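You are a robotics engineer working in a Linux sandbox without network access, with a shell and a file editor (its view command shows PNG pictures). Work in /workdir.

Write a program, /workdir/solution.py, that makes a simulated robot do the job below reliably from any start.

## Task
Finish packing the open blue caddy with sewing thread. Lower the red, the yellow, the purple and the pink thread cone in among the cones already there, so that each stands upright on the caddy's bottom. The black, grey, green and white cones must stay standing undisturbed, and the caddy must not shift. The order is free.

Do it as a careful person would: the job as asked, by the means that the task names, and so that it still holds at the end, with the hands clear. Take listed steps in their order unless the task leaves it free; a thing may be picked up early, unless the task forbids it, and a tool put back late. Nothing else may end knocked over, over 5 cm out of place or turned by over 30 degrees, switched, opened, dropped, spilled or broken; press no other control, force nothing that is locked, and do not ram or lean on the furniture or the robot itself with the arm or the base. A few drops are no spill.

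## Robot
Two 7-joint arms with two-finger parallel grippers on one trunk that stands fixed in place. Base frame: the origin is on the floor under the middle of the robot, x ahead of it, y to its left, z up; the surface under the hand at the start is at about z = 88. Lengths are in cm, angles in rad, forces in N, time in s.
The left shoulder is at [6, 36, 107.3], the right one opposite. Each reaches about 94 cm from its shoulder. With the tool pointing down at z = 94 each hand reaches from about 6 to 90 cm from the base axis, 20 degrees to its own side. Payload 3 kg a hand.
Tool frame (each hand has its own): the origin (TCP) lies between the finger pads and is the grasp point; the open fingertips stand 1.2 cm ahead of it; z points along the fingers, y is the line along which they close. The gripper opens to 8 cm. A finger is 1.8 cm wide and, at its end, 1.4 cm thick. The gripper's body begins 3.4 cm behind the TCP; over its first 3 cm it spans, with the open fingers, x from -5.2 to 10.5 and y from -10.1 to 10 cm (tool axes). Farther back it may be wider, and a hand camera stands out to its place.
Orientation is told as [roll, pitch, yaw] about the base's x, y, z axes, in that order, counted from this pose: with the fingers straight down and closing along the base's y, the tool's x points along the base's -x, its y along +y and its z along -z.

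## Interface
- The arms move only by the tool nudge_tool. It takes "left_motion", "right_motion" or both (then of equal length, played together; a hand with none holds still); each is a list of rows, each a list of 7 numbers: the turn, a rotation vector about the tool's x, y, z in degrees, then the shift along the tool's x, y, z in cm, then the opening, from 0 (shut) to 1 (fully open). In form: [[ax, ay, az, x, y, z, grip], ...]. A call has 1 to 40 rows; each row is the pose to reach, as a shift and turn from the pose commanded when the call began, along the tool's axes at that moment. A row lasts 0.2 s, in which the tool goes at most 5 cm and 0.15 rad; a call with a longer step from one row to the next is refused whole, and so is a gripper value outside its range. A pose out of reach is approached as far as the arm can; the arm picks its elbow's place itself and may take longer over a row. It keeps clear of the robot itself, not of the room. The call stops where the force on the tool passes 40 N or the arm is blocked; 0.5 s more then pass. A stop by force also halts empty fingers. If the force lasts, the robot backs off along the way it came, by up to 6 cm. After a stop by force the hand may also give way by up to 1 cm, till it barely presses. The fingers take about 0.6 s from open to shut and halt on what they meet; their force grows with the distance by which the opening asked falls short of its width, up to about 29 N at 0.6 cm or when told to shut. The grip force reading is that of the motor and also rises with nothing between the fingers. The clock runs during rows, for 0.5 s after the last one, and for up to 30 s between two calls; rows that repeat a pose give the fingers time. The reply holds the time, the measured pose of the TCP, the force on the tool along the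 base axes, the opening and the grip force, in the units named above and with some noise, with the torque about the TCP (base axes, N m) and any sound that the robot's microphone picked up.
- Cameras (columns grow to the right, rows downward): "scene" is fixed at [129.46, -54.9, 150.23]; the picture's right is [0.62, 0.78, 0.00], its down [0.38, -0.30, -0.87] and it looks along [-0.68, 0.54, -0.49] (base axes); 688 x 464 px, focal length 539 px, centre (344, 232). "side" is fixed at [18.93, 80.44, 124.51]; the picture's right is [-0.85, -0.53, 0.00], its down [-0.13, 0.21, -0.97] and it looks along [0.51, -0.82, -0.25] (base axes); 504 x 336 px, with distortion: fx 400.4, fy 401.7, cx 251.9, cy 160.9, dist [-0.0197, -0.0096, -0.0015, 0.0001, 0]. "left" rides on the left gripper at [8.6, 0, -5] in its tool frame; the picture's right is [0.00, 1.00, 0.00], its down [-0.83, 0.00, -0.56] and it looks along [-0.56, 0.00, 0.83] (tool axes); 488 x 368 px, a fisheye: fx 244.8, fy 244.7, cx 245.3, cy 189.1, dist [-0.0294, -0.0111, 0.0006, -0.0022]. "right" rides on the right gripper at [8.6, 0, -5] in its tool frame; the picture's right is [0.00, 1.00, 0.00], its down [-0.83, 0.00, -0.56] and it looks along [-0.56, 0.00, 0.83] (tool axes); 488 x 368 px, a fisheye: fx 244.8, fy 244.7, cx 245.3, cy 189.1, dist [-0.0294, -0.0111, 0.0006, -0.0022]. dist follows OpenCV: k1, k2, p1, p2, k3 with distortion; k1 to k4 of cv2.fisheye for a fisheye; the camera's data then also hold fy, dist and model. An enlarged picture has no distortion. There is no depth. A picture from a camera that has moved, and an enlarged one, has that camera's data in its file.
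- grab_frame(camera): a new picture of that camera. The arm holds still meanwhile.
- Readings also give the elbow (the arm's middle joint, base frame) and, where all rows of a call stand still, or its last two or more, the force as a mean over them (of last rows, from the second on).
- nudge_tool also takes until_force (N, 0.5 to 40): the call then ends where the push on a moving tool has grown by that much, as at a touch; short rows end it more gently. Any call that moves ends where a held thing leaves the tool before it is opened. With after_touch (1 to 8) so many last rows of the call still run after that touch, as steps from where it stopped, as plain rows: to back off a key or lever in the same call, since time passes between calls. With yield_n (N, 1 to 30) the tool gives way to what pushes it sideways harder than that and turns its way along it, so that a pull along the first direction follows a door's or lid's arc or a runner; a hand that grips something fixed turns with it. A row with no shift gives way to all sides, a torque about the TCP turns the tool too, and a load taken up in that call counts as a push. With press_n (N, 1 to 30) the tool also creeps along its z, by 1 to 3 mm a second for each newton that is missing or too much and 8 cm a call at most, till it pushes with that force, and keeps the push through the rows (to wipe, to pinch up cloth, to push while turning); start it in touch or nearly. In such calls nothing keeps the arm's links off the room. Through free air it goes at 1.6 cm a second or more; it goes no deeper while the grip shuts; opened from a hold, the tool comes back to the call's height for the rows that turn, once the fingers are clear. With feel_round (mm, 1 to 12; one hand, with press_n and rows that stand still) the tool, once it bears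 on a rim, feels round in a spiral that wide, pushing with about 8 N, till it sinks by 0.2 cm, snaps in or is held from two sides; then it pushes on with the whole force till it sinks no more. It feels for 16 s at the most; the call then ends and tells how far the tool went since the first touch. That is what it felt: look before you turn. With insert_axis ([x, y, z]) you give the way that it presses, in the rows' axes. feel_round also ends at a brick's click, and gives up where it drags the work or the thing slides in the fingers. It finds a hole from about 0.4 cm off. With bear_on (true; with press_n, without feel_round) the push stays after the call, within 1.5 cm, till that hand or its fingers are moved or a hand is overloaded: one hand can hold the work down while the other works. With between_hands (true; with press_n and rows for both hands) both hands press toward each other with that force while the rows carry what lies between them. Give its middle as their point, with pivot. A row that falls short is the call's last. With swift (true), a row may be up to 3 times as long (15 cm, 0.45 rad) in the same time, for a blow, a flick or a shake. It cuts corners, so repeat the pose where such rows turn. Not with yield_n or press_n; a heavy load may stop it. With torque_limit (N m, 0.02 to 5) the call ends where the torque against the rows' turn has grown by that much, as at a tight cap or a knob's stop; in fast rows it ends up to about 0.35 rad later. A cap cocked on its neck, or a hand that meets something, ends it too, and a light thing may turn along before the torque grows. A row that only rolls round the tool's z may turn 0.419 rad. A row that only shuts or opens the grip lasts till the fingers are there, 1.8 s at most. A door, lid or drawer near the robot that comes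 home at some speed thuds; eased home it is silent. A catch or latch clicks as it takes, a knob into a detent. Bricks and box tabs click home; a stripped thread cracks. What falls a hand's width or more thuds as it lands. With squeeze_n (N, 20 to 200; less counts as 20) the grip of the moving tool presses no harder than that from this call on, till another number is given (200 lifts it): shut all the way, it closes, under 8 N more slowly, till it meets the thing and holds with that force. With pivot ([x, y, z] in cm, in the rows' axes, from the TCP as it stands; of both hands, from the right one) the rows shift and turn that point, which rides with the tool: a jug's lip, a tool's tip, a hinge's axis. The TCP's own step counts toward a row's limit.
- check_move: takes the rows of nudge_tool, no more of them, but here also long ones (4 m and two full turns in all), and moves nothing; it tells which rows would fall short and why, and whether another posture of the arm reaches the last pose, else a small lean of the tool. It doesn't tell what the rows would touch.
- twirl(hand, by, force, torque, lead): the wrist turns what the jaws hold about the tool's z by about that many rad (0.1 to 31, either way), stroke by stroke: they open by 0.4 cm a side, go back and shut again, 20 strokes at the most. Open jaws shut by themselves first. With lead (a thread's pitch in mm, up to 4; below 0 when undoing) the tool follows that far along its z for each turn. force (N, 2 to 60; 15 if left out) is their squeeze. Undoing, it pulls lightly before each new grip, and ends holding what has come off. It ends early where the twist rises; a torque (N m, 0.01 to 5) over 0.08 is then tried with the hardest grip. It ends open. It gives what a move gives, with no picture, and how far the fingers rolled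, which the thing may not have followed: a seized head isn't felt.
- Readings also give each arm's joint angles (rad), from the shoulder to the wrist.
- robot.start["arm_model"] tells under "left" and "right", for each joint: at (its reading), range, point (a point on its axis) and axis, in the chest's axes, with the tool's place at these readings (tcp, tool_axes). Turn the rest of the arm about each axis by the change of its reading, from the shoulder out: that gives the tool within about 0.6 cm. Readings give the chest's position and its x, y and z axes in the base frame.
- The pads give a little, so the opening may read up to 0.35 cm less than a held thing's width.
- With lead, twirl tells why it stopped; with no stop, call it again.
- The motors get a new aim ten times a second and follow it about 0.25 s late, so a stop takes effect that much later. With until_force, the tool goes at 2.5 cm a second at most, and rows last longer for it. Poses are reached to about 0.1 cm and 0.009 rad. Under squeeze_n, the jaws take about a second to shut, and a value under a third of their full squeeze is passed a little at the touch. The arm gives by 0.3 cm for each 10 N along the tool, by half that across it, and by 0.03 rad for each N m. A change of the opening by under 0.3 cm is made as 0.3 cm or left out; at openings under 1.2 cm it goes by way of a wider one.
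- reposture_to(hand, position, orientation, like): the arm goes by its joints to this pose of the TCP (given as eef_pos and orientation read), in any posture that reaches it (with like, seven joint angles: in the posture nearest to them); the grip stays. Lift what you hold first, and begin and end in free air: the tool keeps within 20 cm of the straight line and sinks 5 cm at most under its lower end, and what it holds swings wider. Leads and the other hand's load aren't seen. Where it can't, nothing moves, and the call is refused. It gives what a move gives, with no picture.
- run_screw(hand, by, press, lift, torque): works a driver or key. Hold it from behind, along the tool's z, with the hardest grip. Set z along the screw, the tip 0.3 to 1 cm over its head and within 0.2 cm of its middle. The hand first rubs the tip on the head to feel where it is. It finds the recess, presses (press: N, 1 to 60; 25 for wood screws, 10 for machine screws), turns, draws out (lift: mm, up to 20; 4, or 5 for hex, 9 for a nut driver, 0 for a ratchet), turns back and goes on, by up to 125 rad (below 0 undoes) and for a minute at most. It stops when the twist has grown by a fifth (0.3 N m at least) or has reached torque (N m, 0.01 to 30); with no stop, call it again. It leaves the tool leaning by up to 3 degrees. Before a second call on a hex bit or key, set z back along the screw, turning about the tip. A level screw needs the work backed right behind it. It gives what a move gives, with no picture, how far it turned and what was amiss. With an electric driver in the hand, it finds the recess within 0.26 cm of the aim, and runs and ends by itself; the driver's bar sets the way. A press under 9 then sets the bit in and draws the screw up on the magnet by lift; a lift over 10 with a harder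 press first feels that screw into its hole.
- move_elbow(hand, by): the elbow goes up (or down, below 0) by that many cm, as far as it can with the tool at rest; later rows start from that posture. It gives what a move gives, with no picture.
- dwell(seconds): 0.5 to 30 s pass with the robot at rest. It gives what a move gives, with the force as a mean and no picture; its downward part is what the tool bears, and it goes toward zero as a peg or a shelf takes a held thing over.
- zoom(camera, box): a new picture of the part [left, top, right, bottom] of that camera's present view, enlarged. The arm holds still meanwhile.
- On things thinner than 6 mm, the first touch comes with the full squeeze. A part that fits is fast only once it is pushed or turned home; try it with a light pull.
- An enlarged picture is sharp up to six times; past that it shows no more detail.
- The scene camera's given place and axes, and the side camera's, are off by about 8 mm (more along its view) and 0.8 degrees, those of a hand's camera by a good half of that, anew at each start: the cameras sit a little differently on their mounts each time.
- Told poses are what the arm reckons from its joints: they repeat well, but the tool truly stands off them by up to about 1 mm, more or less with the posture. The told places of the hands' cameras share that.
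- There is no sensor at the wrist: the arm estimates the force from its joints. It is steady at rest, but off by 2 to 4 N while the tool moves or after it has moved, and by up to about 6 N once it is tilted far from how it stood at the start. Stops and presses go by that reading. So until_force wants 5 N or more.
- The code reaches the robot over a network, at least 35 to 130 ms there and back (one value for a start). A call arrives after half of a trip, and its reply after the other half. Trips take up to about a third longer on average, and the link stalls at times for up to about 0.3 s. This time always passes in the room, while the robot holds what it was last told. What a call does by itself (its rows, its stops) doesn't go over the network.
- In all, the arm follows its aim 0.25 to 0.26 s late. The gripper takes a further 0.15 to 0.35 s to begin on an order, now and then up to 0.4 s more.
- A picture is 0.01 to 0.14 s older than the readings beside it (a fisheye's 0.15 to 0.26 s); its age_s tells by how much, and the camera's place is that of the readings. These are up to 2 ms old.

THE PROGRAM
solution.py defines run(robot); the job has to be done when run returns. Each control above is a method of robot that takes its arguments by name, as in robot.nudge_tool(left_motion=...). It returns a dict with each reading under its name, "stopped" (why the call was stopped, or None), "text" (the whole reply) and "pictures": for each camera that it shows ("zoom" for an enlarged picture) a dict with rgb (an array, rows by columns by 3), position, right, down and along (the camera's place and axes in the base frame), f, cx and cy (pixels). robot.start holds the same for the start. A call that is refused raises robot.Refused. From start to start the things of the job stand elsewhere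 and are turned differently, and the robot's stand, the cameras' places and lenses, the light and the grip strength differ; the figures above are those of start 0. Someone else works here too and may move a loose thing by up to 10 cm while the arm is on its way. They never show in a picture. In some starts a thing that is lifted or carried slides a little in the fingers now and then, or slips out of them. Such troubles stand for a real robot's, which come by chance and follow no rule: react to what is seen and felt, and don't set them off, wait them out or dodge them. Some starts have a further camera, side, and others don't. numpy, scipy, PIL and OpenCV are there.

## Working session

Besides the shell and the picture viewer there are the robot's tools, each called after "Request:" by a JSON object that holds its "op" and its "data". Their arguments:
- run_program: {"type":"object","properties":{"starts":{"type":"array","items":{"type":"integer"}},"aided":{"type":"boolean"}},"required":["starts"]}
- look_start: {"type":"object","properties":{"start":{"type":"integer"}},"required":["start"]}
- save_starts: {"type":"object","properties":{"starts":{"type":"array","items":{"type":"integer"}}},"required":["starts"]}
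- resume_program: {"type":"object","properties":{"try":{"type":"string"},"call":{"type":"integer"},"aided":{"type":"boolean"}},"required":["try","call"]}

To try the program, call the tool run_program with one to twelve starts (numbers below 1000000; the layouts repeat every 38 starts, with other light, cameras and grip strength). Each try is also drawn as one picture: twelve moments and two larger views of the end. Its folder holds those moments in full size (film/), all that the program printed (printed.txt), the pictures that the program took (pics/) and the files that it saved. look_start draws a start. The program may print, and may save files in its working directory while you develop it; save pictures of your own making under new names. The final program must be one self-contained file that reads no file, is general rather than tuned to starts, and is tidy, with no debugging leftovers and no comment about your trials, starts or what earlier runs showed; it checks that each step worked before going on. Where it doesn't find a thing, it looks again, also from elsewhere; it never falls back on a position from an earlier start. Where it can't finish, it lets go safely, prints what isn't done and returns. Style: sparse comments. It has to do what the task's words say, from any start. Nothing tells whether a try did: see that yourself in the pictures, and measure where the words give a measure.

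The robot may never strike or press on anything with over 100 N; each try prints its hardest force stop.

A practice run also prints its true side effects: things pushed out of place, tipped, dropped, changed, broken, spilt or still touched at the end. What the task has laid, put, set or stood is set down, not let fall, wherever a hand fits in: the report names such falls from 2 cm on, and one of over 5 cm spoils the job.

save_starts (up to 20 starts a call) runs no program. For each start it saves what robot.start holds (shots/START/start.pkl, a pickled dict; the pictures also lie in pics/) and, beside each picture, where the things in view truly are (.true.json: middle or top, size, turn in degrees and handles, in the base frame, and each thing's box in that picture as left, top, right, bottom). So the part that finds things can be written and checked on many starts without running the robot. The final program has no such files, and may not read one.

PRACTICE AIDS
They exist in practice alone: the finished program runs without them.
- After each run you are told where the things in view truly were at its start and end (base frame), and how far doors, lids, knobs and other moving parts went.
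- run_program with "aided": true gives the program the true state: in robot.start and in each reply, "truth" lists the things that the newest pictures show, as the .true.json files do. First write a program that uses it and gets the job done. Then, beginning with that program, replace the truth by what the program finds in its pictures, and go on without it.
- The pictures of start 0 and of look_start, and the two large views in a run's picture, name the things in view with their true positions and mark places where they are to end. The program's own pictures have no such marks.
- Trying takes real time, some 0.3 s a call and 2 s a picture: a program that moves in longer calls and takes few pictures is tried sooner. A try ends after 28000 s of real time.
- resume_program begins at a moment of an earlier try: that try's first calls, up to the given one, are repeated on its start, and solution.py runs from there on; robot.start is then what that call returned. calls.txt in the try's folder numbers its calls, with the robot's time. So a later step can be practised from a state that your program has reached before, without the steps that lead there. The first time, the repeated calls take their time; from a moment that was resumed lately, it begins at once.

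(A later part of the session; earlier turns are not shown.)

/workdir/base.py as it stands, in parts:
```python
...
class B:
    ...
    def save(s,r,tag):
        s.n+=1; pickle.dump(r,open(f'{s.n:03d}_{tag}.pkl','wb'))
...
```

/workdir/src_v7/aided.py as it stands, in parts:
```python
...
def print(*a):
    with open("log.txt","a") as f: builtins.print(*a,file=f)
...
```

Request:
{"op": "run_program", "data": {"starts": [181,182,183,184,185,186,187], "aided": false}}

```text
start 181: the program ran to its end; ended at 554 s after 259 calls; force stops 0; side effects: none; picture: runs/042_start181/film.png
truly, at the start (base frame, cm): thread cone middle [55.9, 16.0, 93.7], turned -141.0 degrees; room caddy top [75.0, -13.9, 88.3], turned -90.0 degrees; thread cone middle [75.8, 23.7, 93.7], turned -5.0 degrees; thread cone middle [73.4, -40.8, 93.7], turned 107.0 degrees; thread cone middle [89.5, -49.3, 93.7], turned -156.0 degrees; thread cone middle [81.5, -3.4, 94.1], turned 180.0 degrees; thread cone middle [81.5, -24.4, 94.1], turned 180.0 degrees; thread cone middle [68.5, -3.4, 94.1], turned 180.0 degrees; thread cone middle [68.5, -24.4, 94.1], turned 180.0 degrees; film sleeve middle [75.0, 40.0, 88.0], its own corners [[85.0, 53.0, 88.0], [65.0, 53.0, 88.0], [65.0, 27.0, 88.0], [85.0, 27.0, 88.0]], 100% lying open; room caddy middle [75.0, -13.9, 93.0], turned -90.0 degrees; laundry list pad middle [68.0, -53.0, 88.4], turned -86.0 degrees; bag sealer timer dial middle [96.8, 25.0, 91.2], turned to -80.0 degrees (shut -80.0, open 80.0)
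truly, at the end (base frame, cm): thread cone middle [75.1, -8.7, 94.1], turned -124.0 degrees; room caddy top [75.0, -13.9, 88.3], turned -90.0 degrees; thread cone middle [75.2, -19.6, 94.1], turned 9.0 degrees; thread cone middle [80.8, -14.3, 94.1], turned 127.0 degrees; thread cone middle [69.2, -14.3, 94.1], turned -115.0 degrees; thread cone middle [81.5, -3.4, 94.1], turned 180.0 degrees; thread cone middle [81.5, -24.4, 94.1], turned 180.0 degrees; thread cone middle [68.5, -3.4, 94.1], turned 180.0 degrees; thread cone middle [68.5, -24.4, 94.1], turned 180.0 degrees; laundry list pad middle [68.0, -53.0, 88.4], turned -86.0 degrees; film sleeve middle [75.0, 40.0, 88.0], its own corners [[85.0, 53.0, 88.0], [65.0, 53.0, 88.0], [65.0, 27.0, 88.0], [85.0, 27.0, 88.0]], 100% lying open
truly, parts that move: bag sealer timer dial turns from -80 (shut) to 80 (open) degrees: -80 at the start, -80 to -80 on the way, -80 at the end; tickets drawer slides from 0 (shut) to 390 (open) mm: 0 at the start, 0 to 0 on the way, 0 at the end; bag sealer arm turns from 0 (shut) to 18 (open) degrees: -0 at the start, -0 to -0 on the way, -0 at the end; ticket printer power switch turns from 0 (shut) to 24 (open) degrees: -0 at the start, -0 to -0 on the way, -0 at the end; ticket printer print key slides from 0 (shut) to 3 (open) mm: -0 at the start, -0 to -0 on the way, -0 at the end; ticket printer lid turns from 0 (shut) to 95 (open) degrees: -0 at the start, -0 to -0 on the way, -0 at the end
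yellow: the cone slipped out; looking for it again
yellow: the cone slipped out; looking for it again
yellow: the cone slipped out; looking for it again
All four cones stand in the caddy.

start 182: the program ran to its end; ended at 344 s after 158 calls; force stops 0; side effects: none; picture: runs/042_start182/film.png
truly, at the start (base frame, cm): thread cone middle [60.2, 21.1, 93.7], turned 28.0 degrees; room caddy top [81.2, -2.0, 88.3], turned -90.0 degrees; thread cone middle [76.3, 27.1, 93.7], turned 129.0 degrees; thread cone middle [83.6, -36.9, 93.7], turned -112.0 degrees; thread cone middle [84.5, -49.5, 93.7], turned -54.0 degrees; thread cone middle [87.7, 8.5, 94.1], turned 180.0 degrees; thread cone middle [87.7, -12.5, 94.1], turned -180.0 degrees; thread cone middle [74.7, 8.5, 94.1], turned -180.0 degrees; thread cone middle [74.7, -12.5, 94.1], turned -180.0 degrees; laundry list pad middle [68.0, -48.0, 88.4], turned -86.0 degrees; room caddy middle [81.2, -2.0, 93.0], turned -90.0 degrees
truly, at the end (base frame, cm): thread cone middle [75.5, -2.2, 94.1], turned 17.0 degrees; room caddy top [81.2, -2.0, 88.3], turned -90.0 degrees; thread cone middle [81.2, 3.6, 94.1], turned 133.0 degrees; thread cone middle [86.9, -2.3, 94.1], turned -98.0 degrees; thread cone middle [81.3, -7.9, 94.1], turned -34.0 degrees; thread cone middle [87.7, 8.5, 94.1], turned -180.0 degrees; thread cone middle [87.7, -12.5, 94.1], turned -180.0 degrees; thread cone middle [74.7, 8.5, 94.1], turned -180.0 degrees; thread cone middle [74.7, -12.5, 94.1], turned -180.0 degrees; laundry list pad middle [68.0, -48.0, 88.4], turned -86.0 degrees; film sleeve middle [75.0, 45.0, 88.0], its own corners [[85.0, 58.0, 88.0], [65.0, 58.0, 88.0], [65.0, 32.0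, 88.0], [85.0, 32.0, 88.0]], 100% lying open
truly, parts that move: bag sealer timer dial turns from -80 (shut) to 80 (open) degrees: -80 at the start, -80 to -80 on the way, -80 at the end; ticket printer print key slides from 0 (shut) to 3 (open) mm: -0 at the start, -0 to -0 on the way, -0 at the end; ticket printer power switch turns from 0 (shut) to 24 (open) degrees: -0 at the start, -0 to -0 on the way, -0 at the end; ticket printer lid turns from 0 (shut) to 95 (open) degrees: -0 at the start, -0 to -0 on the way, -0 at the end; tickets drawer slides from 0 (shut) to 390 (open) mm: 0 at the start, 0 to 0 on the way, 0 at the end; bag sealer arm turns from 0 (shut) to 18 (open) degrees: -0 at the start, -0 to -0 on the way, -0 at the end
red: the cone is not where it was; looking for it again
All four cones stand in the caddy.

start 183: the program ran to its end; ended at 303 s after 148 calls; force stops 0; side effects: none; picture: runs/042_start183/film.png
truly, at the start (base frame, cm): thread cone middle [62.5, 7.6, 93.7], turned -26.0 degrees; room caddy top [84.9, -2.0, 88.3], turned -90.0 degrees; thread cone middle [94.5, 35.4, 93.7], turned 104.0 degrees; thread cone middle [65.8, -8.1, 93.7], turned -107.0 degrees; thread cone middle [85.7, -29.7, 93.7], turned 113.0 degrees; thread cone middle [91.4, 8.5, 94.1], turned 180.0 degrees; thread cone middle [91.4, -12.5, 94.1], turned 180.0 degrees; thread cone middle [78.4, 8.5, 94.1], turned 180.0 degrees; thread cone middle [78.4, -12.5, 94.1], turned 180.0 degrees; film sleeve middle [80.0, 45.0, 88.0], its own corners [[90.0, 58.0, 88.0], [70.0, 58.0, 88.0], [70.0, 32.0, 88.0], [90.0, 32.0, 88.0]], 100% lying open
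truly, at the end (base frame, cm): thread cone middle [84.9, 3.8, 94.1], turned -1.0 degrees; room caddy top [84.9, -2.0, 88.3], turned -90.0 degrees; thread cone middle [79.1, -2.0, 94.1], turned 77.0 degrees; thread cone middle [90.1, -2.6, 94.1], turned -130.0 degrees; thread cone middle [84.8, -8.1, 94.1], turned 118.0 degrees; thread cone middle [91.4, 8.5, 94.1], turned 180.0 degrees; thread cone middle [91.4, -12.5, 94.1], turned 180.0 degrees; thread cone middle [78.4, 8.5, 94.1], turned 180.0 degrees; thread cone middle [78.4, -12.5, 94.1], turned 180.0 degrees; laundry list pad middle [73.0, -48.0, 88.4], turned -86.0 degrees
truly, parts that move: bag sealer timer dial turns from -80 (shut) to 80 (open) degrees: -80 at the start, -80 to -80 on the way, -80 at the end; tickets drawer slides from 0 (shut) to 390 (open) mm: 0 at the start, 0 to 0 on the way, 0 at the end; bag sealer arm turns from 0 (shut) to 18 (open) degrees: -0 at the start, -0 to -0 on the way, -0 at the end; ticket printer power switch turns from 0 (shut) to 24 (open) degrees: -0 at the start, -0 to -0 on the way, -0 at the end; ticket printer print key slides from 0 (shut) to 3 (open) mm: -0 at the start, -0 to -0 on the way, -0 at the end
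All four cones stand in the caddy.

start 184: the program ran to its end; ended at 422 s after 185 calls; force stops 0; side effects: none; picture: runs/042_start184/film.png
truly, at the start (base frame, cm): thread cone middle [61.2, 8.4, 93.7], turned -62.0 degrees; room caddy top [90.1, -2.0, 88.3], turned -90.0 degrees; thread cone middle [92.1, 25.6, 93.7], turned 164.0 degrees; thread cone middle [74.5, -30.5, 93.7], turned -127.0 degrees; thread cone middle [93.1, -26.7, 93.7], turned 107.0 degrees; thread cone middle [96.6, 8.5, 94.1], turned 180.0 degrees; thread cone middle [96.6, -12.5, 94.1], turned -180.0 degrees; thread cone middle [83.6, 8.5, 94.1], turned 180.0 degrees; thread cone middle [83.6, -12.5, 94.1], turned 180.0 degrees; laundry list pad middle [73.0, -48.0, 88.4], turned -86.0 degrees; room caddy middle [90.1, -2.0, 93.0], turned -90.0 degrees
truly, at the end (base frame, cm): thread cone middle [83.7, 1.4, 94.1], turned -70.0 degrees; room caddy top [90.1, -2.0, 88.3], turned -90.0 degrees; thread cone middle [90.1, 4.8, 94.1], turned 179.0 degrees; thread cone middle [83.6, -5.6, 94.1], turned -92.0 degrees; thread cone middle [90.7, -8.2, 94.1], turned 89.0 degrees; thread cone middle [96.6, 8.5, 94.1], turned 180.0 degrees; thread cone middle [96.6, -12.5, 94.1], turned 180.0 degrees; thread cone middle [83.6, 8.5, 94.1], turned 180.0 degrees; thread cone middle [83.6, -12.5, 94.1], turned 180.0 degrees; laundry list pad middle [73.0, -48.0, 88.4], turned -86.0 degrees
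truly, parts that move: bag sealer timer dial turns from -80 (shut) to 80 (open) degrees: -80 at the start, -80 to -80 on the way, -80 at the end; bag sealer arm turns from 0 (shut) to 18 (open) degrees: -0 at the start, -0 to -0 on the way, -0 at the end; tickets drawer slides from 0 (shut) to 390 (open) mm: 0 at the start, 0 to 0 on the way, 0 at the end; ticket printer print key slides from 0 (shut) to 3 (open) mm: -0 at the start, -0 to -0 on the way, -0 at the end; ticket printer power switch turns from 0 (shut) to 24 (open) degrees: -0 at the start, -0 to -0 on the way, -0 at the end
yellow: the cone slipped out; looking for it again
purple: the cone slipped out; looking for it again
All four cones stand in the caddy.

start 185: the program ran to its end; ended at 302 s after 144 calls; force stops 0; side effects: none; picture: runs/042_start185/film.png
truly, at the start (base frame, cm): thread cone middle [54.4, 11.9, 93.7], turned -143.0 degrees; room caddy top [75.0, -6.1, 88.3], turned -90.0 degrees; thread cone middle [91.7, 31.1, 93.7], turned 84.0 degrees; thread cone middle [80.2, -32.6, 93.7], turned -178.0 degrees; thread cone middle [89.0, -46.9, 93.7], turned 21.0 degrees; thread cone middle [81.5, 4.4, 94.1], turned 180.0 degrees; thread cone middle [81.5, -16.6, 94.1], turned 180.0 degrees; thread cone middle [68.5, 4.4, 94.1], turned 180.0 degrees; thread cone middle [68.5, -16.6, 94.1], turned 180.0 degrees; room caddy middle [75.0, -6.1, 93.0], turned -90.0 degrees; laundry list pad middle [68.0, -48.0, 88.4], turned -86.0 degrees; film sleeve middle [75.0, 45.0, 88.0], its own corners [[85.0, 58.0, 88.0], [65.0, 58.0, 88.0], [65.0, 32.0, 88.0], [85.0, 32.0, 88.0]], 100% lying open; bag sealer timer dial middle [96.8, 30.0, 91.2], turned to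 -80.0 degrees (shut -80.0, open 80.0)
truly, at the end (base frame, cm): thread cone middle [75.0, -0.7, 94.1], turned -130.0 degrees; room caddy top [75.0, -6.1, 88.3], turned -90.0 degrees; thread cone middle [68.9, -6.2, 94.1], turned 54.0 degrees; thread cone middle [74.9, -11.7, 94.1], turned -161.0 degrees; thread cone middle [80.9, -6.3, 94.1], turned 61.0 degrees; thread cone middle [81.5, 4.4, 94.1], turned 180.0 degrees; thread cone middle [81.5, -16.6, 94.1], turned 180.0 degrees; thread cone middle [68.5, 4.4, 94.1], turned 180.0 degrees; thread cone middle [68.5, -16.6, 94.1], turned 180.0 degrees; laundry list pad middle [68.0, -48.0, 88.4], turned -86.0 degrees; film sleeve middle [75.0, 45.0, 88.0], its own corners [[85.0, 58.0, 88.0], [65.0, 58.0, 88.0], [65.0, 32.0, 88.0], [85.0, 32.0, 88.0]], 100% lying open
truly, parts that move: bag sealer timer dial turns from -80 (shut) to 80 (open) degrees: -80 at the start, -80 to -80 on the way, -80 at the end; ticket printer print key slides from 0 (shut) to 3 (open) mm: -0 at the start, -0 to -0 on the way, -0 at the end; ticket printer power switch turns from 0 (shut) to 24 (open) degrees: -0 at the start, -0 to -0 on the way, -0 at the end; ticket printer lid turns from 0 (shut) to 95 (open) degrees: -0 at the start, -0 to -0 on the way, -0 at the end; tickets drawer slides from 0 (shut) to 390 (open) mm: 0 at the start, 0 to 0 on the way, 0 at the end; bag sealer arm turns from 0 (shut) to 18 (open) degrees: -0 at the start, -0 to -0 on the way, -0 at the end
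All four cones stand in the caddy.

start 186: the program ran to its end; ended at 309 s after 145 calls; force stops 0; side effects: none; picture: runs/042_start186/film.png
truly, at the start (base frame, cm): thread cone middle [54.9, 24.1, 93.7], turned 17.0 degrees; room caddy top [67.4, -2.0, 88.3], turned -90.0 degrees; thread cone middle [89.1, 40.3, 93.7], turned 96.0 degrees; thread cone middle [63.6, -35.5, 93.7], turned -37.0 degrees; thread cone middle [90.0, -18.9, 93.7], turned -143.0 degrees; thread cone middle [73.9, 8.5, 94.1], turned 180.0 degrees; thread cone middle [73.9, -12.5, 94.1], turned 180.0 degrees; thread cone middle [60.9, 8.5, 94.1], turned 180.0 degrees; thread cone middle [60.9, -12.5, 94.1], turned 180.0 degrees; room caddy middle [67.4, -2.0, 93.0], turned -90.0 degrees; laundry list pad middle [68.0, -48.0, 88.4], turned -86.0 degrees; film sleeve middle [75.0, 45.0, 88.0], its own corners [[85.0, 58.0, 88.0], [65.0, 58.0, 88.0], [65.0, 32.0, 88.0], [85.0, 32.0, 88.0]], 100% lying open
truly, at the end (base frame, cm): thread cone middle [67.4, 3.7, 94.1], turned 18.0 degrees; room caddy top [67.4, -2.0, 88.3], turned -90.0 degrees; thread cone middle [61.6, -1.8, 94.1], turned 68.0 degrees; thread cone middle [67.4, -7.5, 94.1], turned 47.0 degrees; thread cone middle [73.5, -1.8, 94.1], turned -108.0 degrees; thread cone middle [73.9, 8.5, 94.1], turned 180.0 degrees; thread cone middle [73.9, -12.5, 94.1], turned 180.0 degrees; thread cone middle [60.9, 8.5, 94.1], turned 180.0 degrees; thread cone middle [60.9, -12.5, 94.1], turned 180.0 degrees; laundry list pad middle [68.0, -48.0, 88.4], turned -86.0 degrees; film sleeve middle [75.0, 45.0, 88.0], its own corners [[85.0, 58.0, 88.0], [65.0, 58.0, 88.0], [65.0, 32.0, 88.0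], [85.0, 32.0, 88.0]], 100% lying open
truly, parts that move: tickets drawer slides from 0 (shut) to 390 (open) mm: 0 at the start, 0 to 0 on the way, 0 at the end; bag sealer timer dial turns from -80 (shut) to 80 (open) degrees: -80 at the start, -80 to -80 on the way, -80 at the end; ticket printer power switch turns from 0 (shut) to 24 (open) degrees: -0 at the start, -0 to -0 on the way, -0 at the end; bag sealer arm turns from 0 (shut) to 18 (open) degrees: -0 at the start, -0 to -0 on the way, -0 at the end
All four cones stand in the caddy.

start 187: the program ran to its end; ended at 332 s after 157 calls; force stops 0; side effects: none; picture: runs/042_start187/film.png
truly, at the start (base frame, cm): thread cone middle [59.4, 23.6, 93.7], turned 75.0 degrees; room caddy top [84.4, -2.0, 88.3], turned -90.0 degrees; thread cone middle [90.8, 33.5, 93.7], turned 48.0 degrees; thread cone middle [61.3, -9.4, 93.7], turned 48.0 degrees; thread cone middle [89.9, -43.6, 93.7], turned -43.0 degrees; thread cone middle [90.9, 8.5, 94.1], turned 180.0 degrees; thread cone middle [90.9, -12.5, 94.1], turned 180.0 degrees; thread cone middle [77.9, 8.5, 94.1], turned 180.0 degrees; thread cone middle [77.9, -12.5, 94.1], turned 180.0 degrees; laundry list pad middle [68.0, -48.0, 88.4], turned -86.0 degrees; room caddy middle [84.4, -2.0, 93.0], turned -90.0 degrees
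truly, at the end (base frame, cm): thread cone middle [84.4, 3.4, 94.1], turned 95.0 degrees; room caddy top [84.4, -2.0, 88.3], turned -90.0 degrees; thread cone middle [78.7, -2.1, 94.1], turned 22.0 degrees; thread cone middle [89.7, -2.6, 94.1], turned 24.0 degrees; thread cone middle [84.2, -8.2, 94.1], turned -28.0 degrees; thread cone middle [90.9, 8.5, 94.1], turned 180.0 degrees; thread cone middle [90.9, -12.5, 94.1], turned 180.0 degrees; thread cone middle [77.9, 8.5, 94.1], turned 180.0 degrees; thread cone middle [77.9, -12.5, 94.1], turned 180.0 degrees; laundry list pad middle [68.0, -48.0, 88.4], turned -86.0 degrees; film sleeve middle [75.0, 45.0, 88.0], its own corners [[85.0, 58.0, 88.0], [65.0, 58.0, 88.0], [65.0, 32.0, 88.0], [85.0, 32.0, 88.0]], 100% lying open
truly, parts that move: bag sealer timer dial turns from -80 (shut) to 80 (open) degrees: -80 at the start, -80 to -80 on the way, -80 at the end; bag sealer arm turns from 0 (shut) to 18 (open) degrees: -0 at the start, -0 to -0 on the way, -0 at the end; tickets drawer slides from 0 (shut) to 390 (open) mm: 0 at the start, 0 to 0 on the way, 0 at the end; ticket printer print key slides from 0 (shut) to 3 (open) mm: -0 at the start, -0 to -0 on the way, -0 at the end; ticket printer power switch turns from 0 (shut) to 24 (open) degrees: -0 at the start, -0 to -0 on the way, -0 at the end; ticket printer lid turns from 0 (shut) to 95 (open) degrees: -0 at the start, -0 to -0 on the way, -0 at the end
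pink: the cone is not where it was; looking for it again
All four cones stand in the caddy.
```

View /workdir/runs/041_start176/film.png

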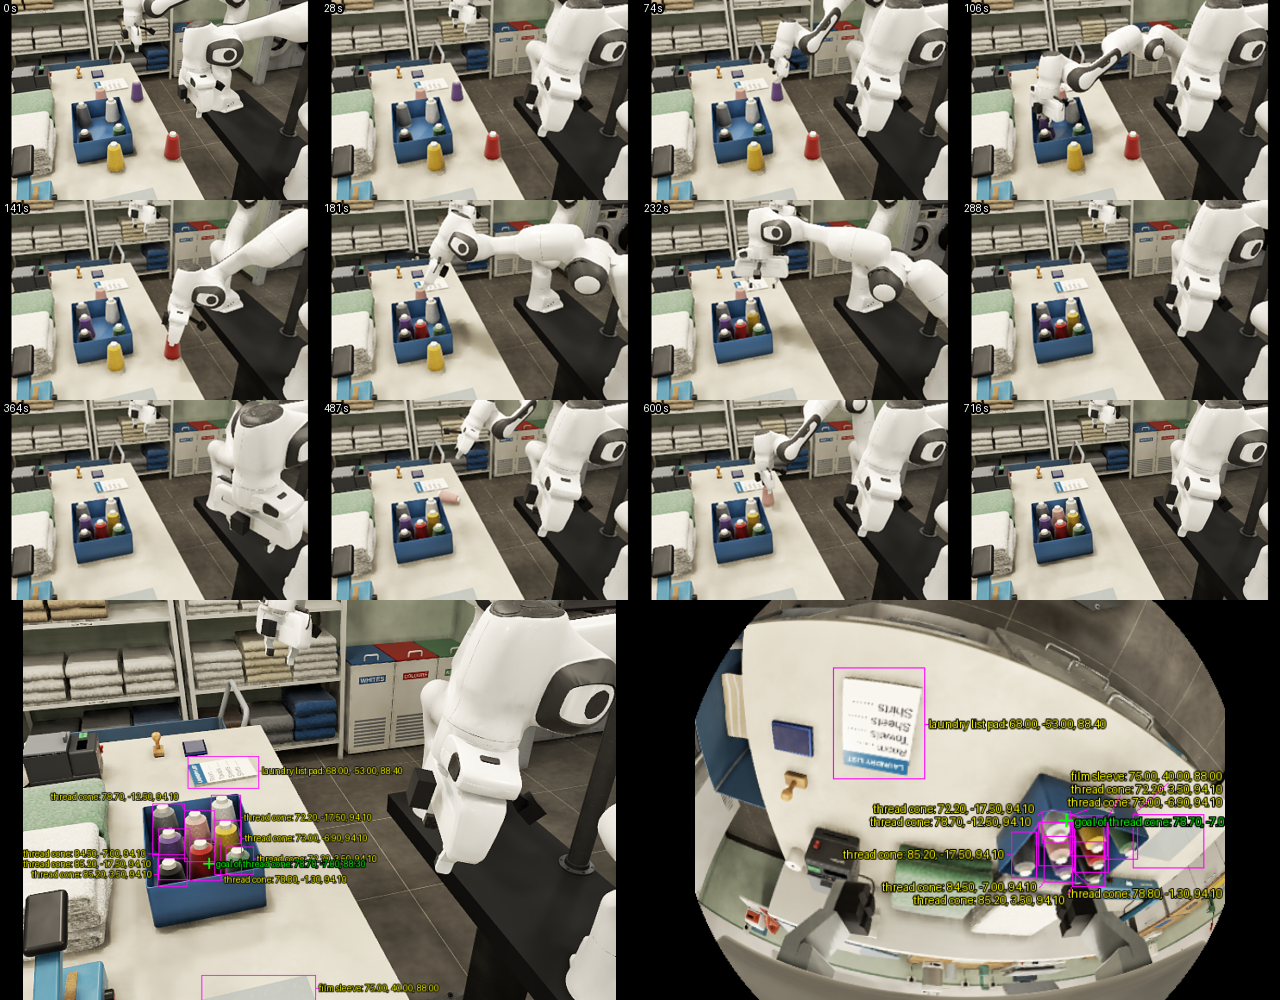

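View /workdir/runs/042_start181/film.png

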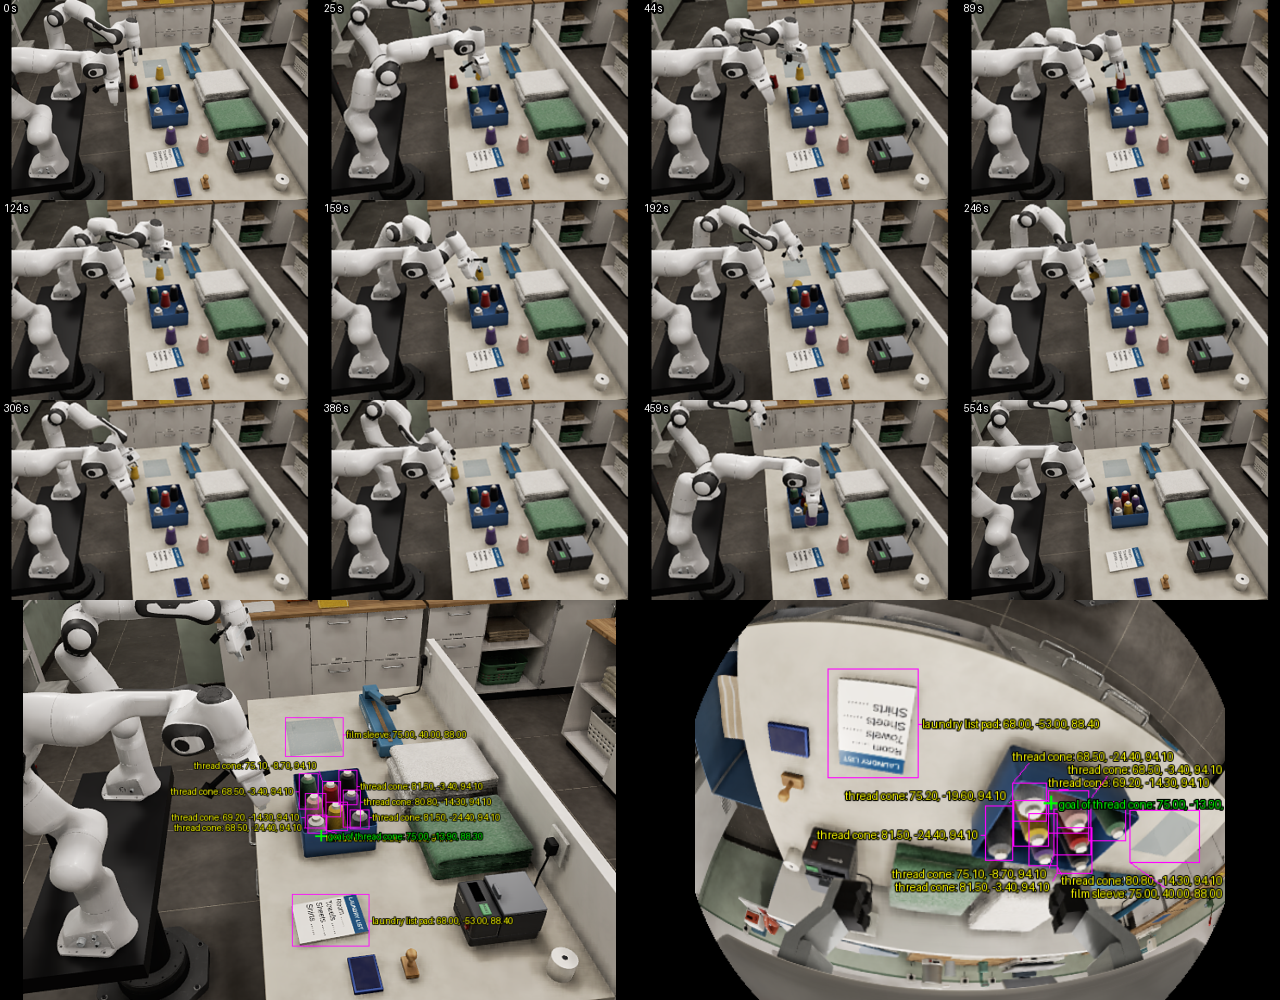

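```bash
cd /workdir; md5sum solution.py sol_v7.py runs/042_start187/solution.py
F=$(ls runs/0{39,40,41,42}_start*/printed.txt)
echo tries $(echo "$F" | wc -l)
echo slips $(cat $F | grep -c "slipped out") in $(grep -l "slipped out" $F | wc -l)
echo notwhere $(cat $F | grep -c "not where") in $(grep -l "not where" $F | wc -l)
cat $F | sed 's/^[a-z]*: //' | sort | uniq -c
ls runs/041_start176/pics | wc -l; ls runs/041_start176/pics | grep png | tr '\n' ' '; grep -n "dwell" runs/041_start176/calls.txt runs/042_start181/calls.txt
```

```text
b5d60f475dff470481638a3e3dcb8c54  solution.py
b5d60f475dff470481638a3e3dcb8c54  sol_v7.py
b5d60f475dff470481638a3e3dcb8c54  runs/042_start187/solution.py
tries 38
slips 18 in 13
notwhere 12 in 12
     38 All four cones stand in the caddy.
      1 the cone had to be put back; looking at everything again
     12 the cone is not where it was; looking for it again
     18 the cone slipped out; looking for it again
      1 the fingers did not close on the thread; looking for it again
190
000_left.png 000_right.png 000_scene.png 000_side.png 003_left.png 004_right.png 008_right.png 011_right.png 013_right.png 016_right.png 025_left.png 027_left.png 030_left.png 038_right.png 040_right.png 042_right.png 045_right.png 050_right.png 054_right.png 068_right.png 076_left.png 078_left.png 081_left.png 083_left.png 088_left.png 091_left.png 105_left.png 110_left.png 112_left.png 114_left.png 116_left.png 121_left.png 124_left.png 137_left.png 144_right.png 146_right.png 148_right.png 151_right.png 155_right.png 164_right.png 166_right.png 171_left.png 173_left.png 176_left.png 177_right.png 180_right.png 182_right.png 184_right.png 187_right.png 191_left.png 193_left.png 196_left.png 198_left.png 200_left.png 202_left.png 205_left.png 207_left.png 210_right.png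 216_right.png 226_right.png 228_right.png 230_right.png 232_right.png 240_right.png 254_right.png 256_right.png 259_right.png 261_right.png 266_right.png 281_right.png 284_right.png 289_right.png 291_right.png 293_right.png 295_right.png 300_right.png 303_right.png 305_right.png 308_right.png 318_left.png 319_right.png 322_right.png 324_right.png 326_right.png 328_right.png 336_left.png 338_left.png 340_left.png 348_right.png 351_right.png 353_right.png 355_right.png 359_right.png 362_right.png 374_right.png runs/041_start176/calls.txt:132:132 271.3 s dwell
runs/042_start181/calls.txt:71:71 146.1 s dwell
runs/042_start181/calls.txt:97:97 193.8 s dwell
runs/042_start181/calls.txt:162:162 355.1 s dwell
```

```bash
cd /workdir && python - <<'E'
from PIL import Image, ImageDraw
import glob,os
def mont(files,out,cols=5):
    W,H=325,245
    im=Image.new('RGB',(W*cols,H*((len(files)+cols-1)//cols)))
    for i,f in enumerate(files):
        a=Image.open(f).convert('RGB').resize((W,H)); ImageDraw.Draw(a).text((4,4),f.split('/')[1][4:]+' '+os.path.basename(f),fill=(255,255,0)); im.paste(a,(W*(i%cols),H*(i//cols)))
    im.save(out)
d='runs/041_start176/pics/'
mont([d+f'{n}_right.png' for n in (155,164,187,210,216,226,232,240,254,266,281,284,295,300,303,305,308,319,355,374)],'v/m176.png')
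fs=sorted(glob.glob('runs/042_start181/pics/*_left.png'))
fs=[f for f in fs if 65<int(os.path.basename(f)[:3])<215]
print(len(fs))
mont(fs[::max(1,len(fs)//20)][:25],'v/m181.png')
E
```

```text
30
```

View /workdir/v/m176.png

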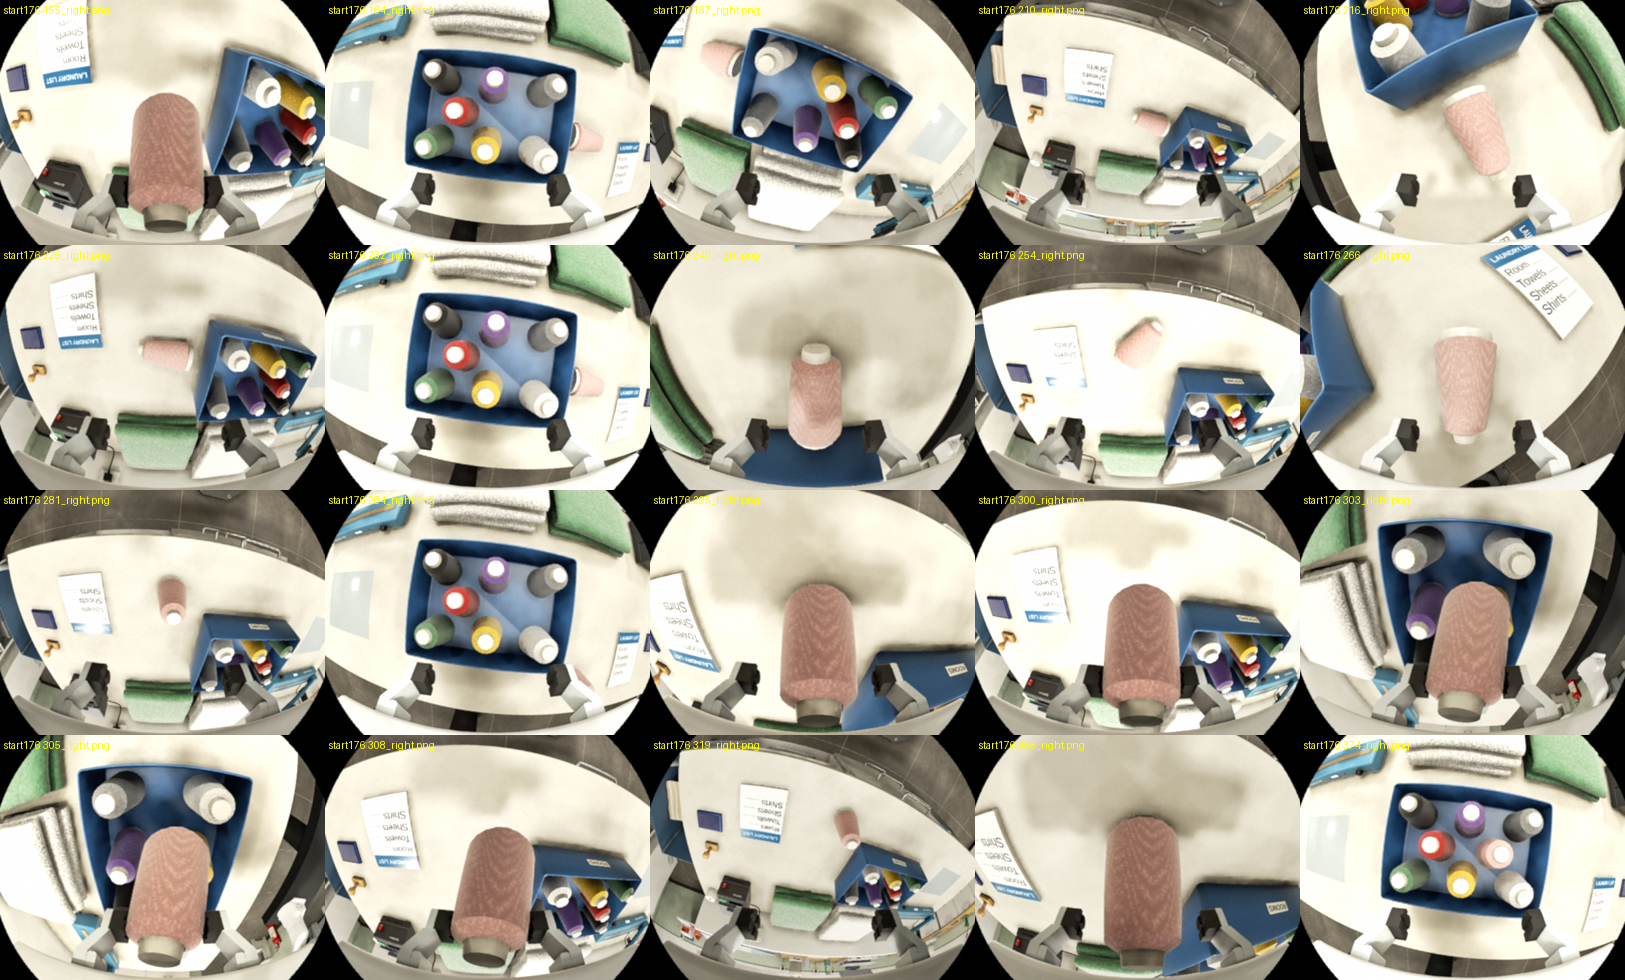

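View /workdir/v/m181.png

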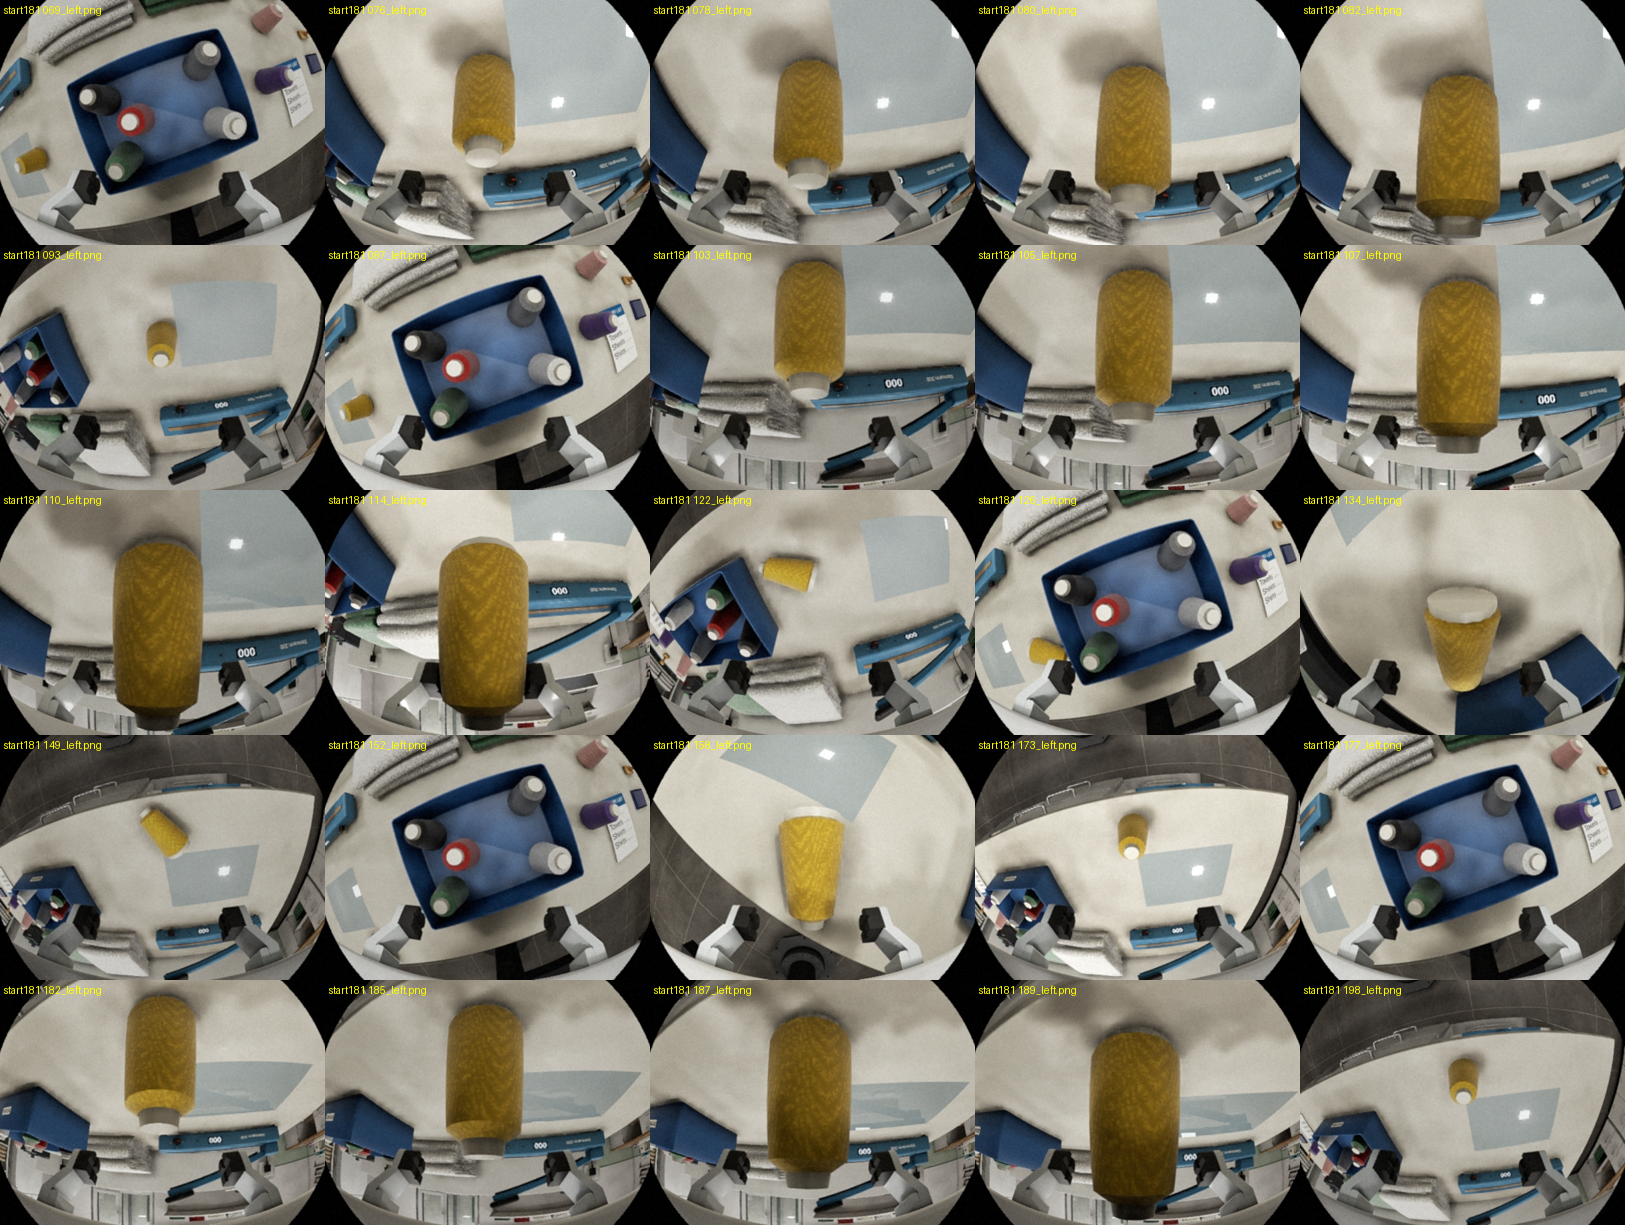

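```bash
cd /workdir && python - <<'E'
from PIL import Image, ImageDraw
import glob,os
files=[]
for d in sorted(glob.glob('runs/039_*')+glob.glob('runs/04[012]_*')):
    calls=[l.split() for l in open(d+'/calls.txt')]
    pics=sorted(f for f in glob.glob(d+'/pics/*.png') if not os.path.basename(f).startswith('000'))
    k=0; pending=False
    ng=sum(c[-1]=='grab_frame' for c in calls)
    if ng!=len(pics): print('mismatch',d,ng,len(pics))
    for c in calls:
        if c[-1]=='dwell': pending=True
        if c[-1]=='grab_frame':
            if pending: files.append(pics[k]); pending=False
            k+=1
print(len(files))
W,H,cols=300,226,6
im=Image.new('RGB',(W*cols,H*((len(files)+cols-1)//cols)))
for i,f in enumerate(files):
    a=Image.open(f).convert('RGB').resize((W,H)); ImageDraw.Draw(a).text((4,4),f.split('/')[1][4:]+' '+os.path.basename(f),fill=(255,255,0)); im.paste(a,(W*(i%cols),H*(i//cols)))
im.save('v/mslips.png')
E
grep -n "#" solution.py | grep -v -- "-----" ; awk 'length>120' solution.py | wc -l
```

```text
18
34:# A positive lean points the fingers along the yaw direction, which lowers the hand's camera; roll is about that line.
114:# Spheres (back from the wrist, toward the robot's middle, radius) that cover the forearm and its side housing.
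373:    # The neck of a leaning cone is close to what it leans on, so its foot end is tried first.
393:# Hue, its tolerance and the least saturation. Red and pink differ only in the saturation that they reach.
397:# A cone's shoulder against the brightness of its white tip. The caddy's blue light falsifies the colour of its side.
402:# A convex shape in its own axes: points that span it, and points well within it.
410:# The ways a thing may have moved: shifts along, then turns about, the base axes.
509:        # The edge lies where the colour is half way between that within and that without.
659:                    # The caddy's foot fades into its shadow, and a cone's core hides part of its shoulder.
737:        # Rows count from the commanded pose, which the readings only scatter about.
0
```

View /workdir/v/mslips.png

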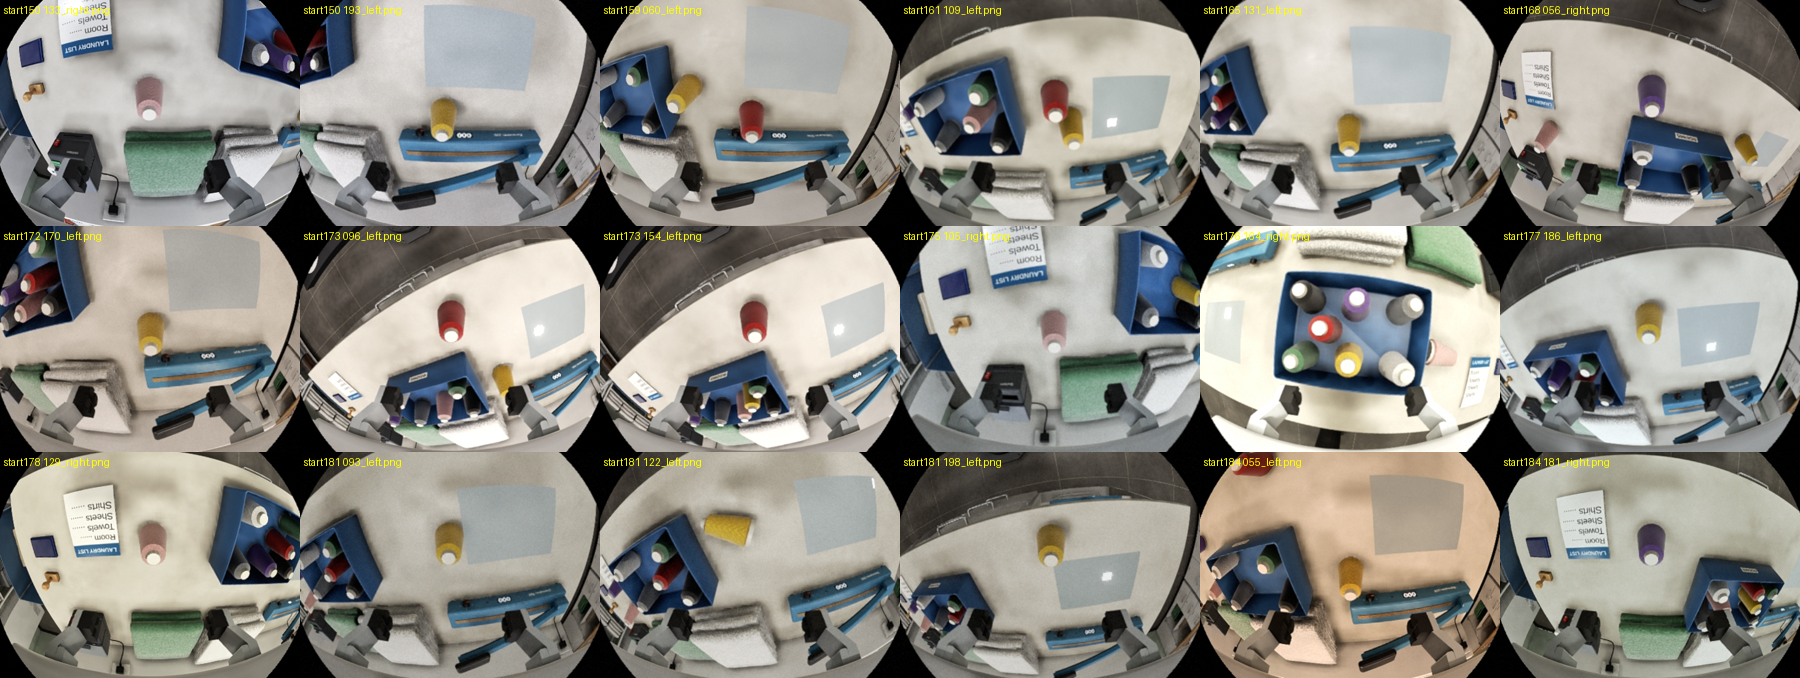

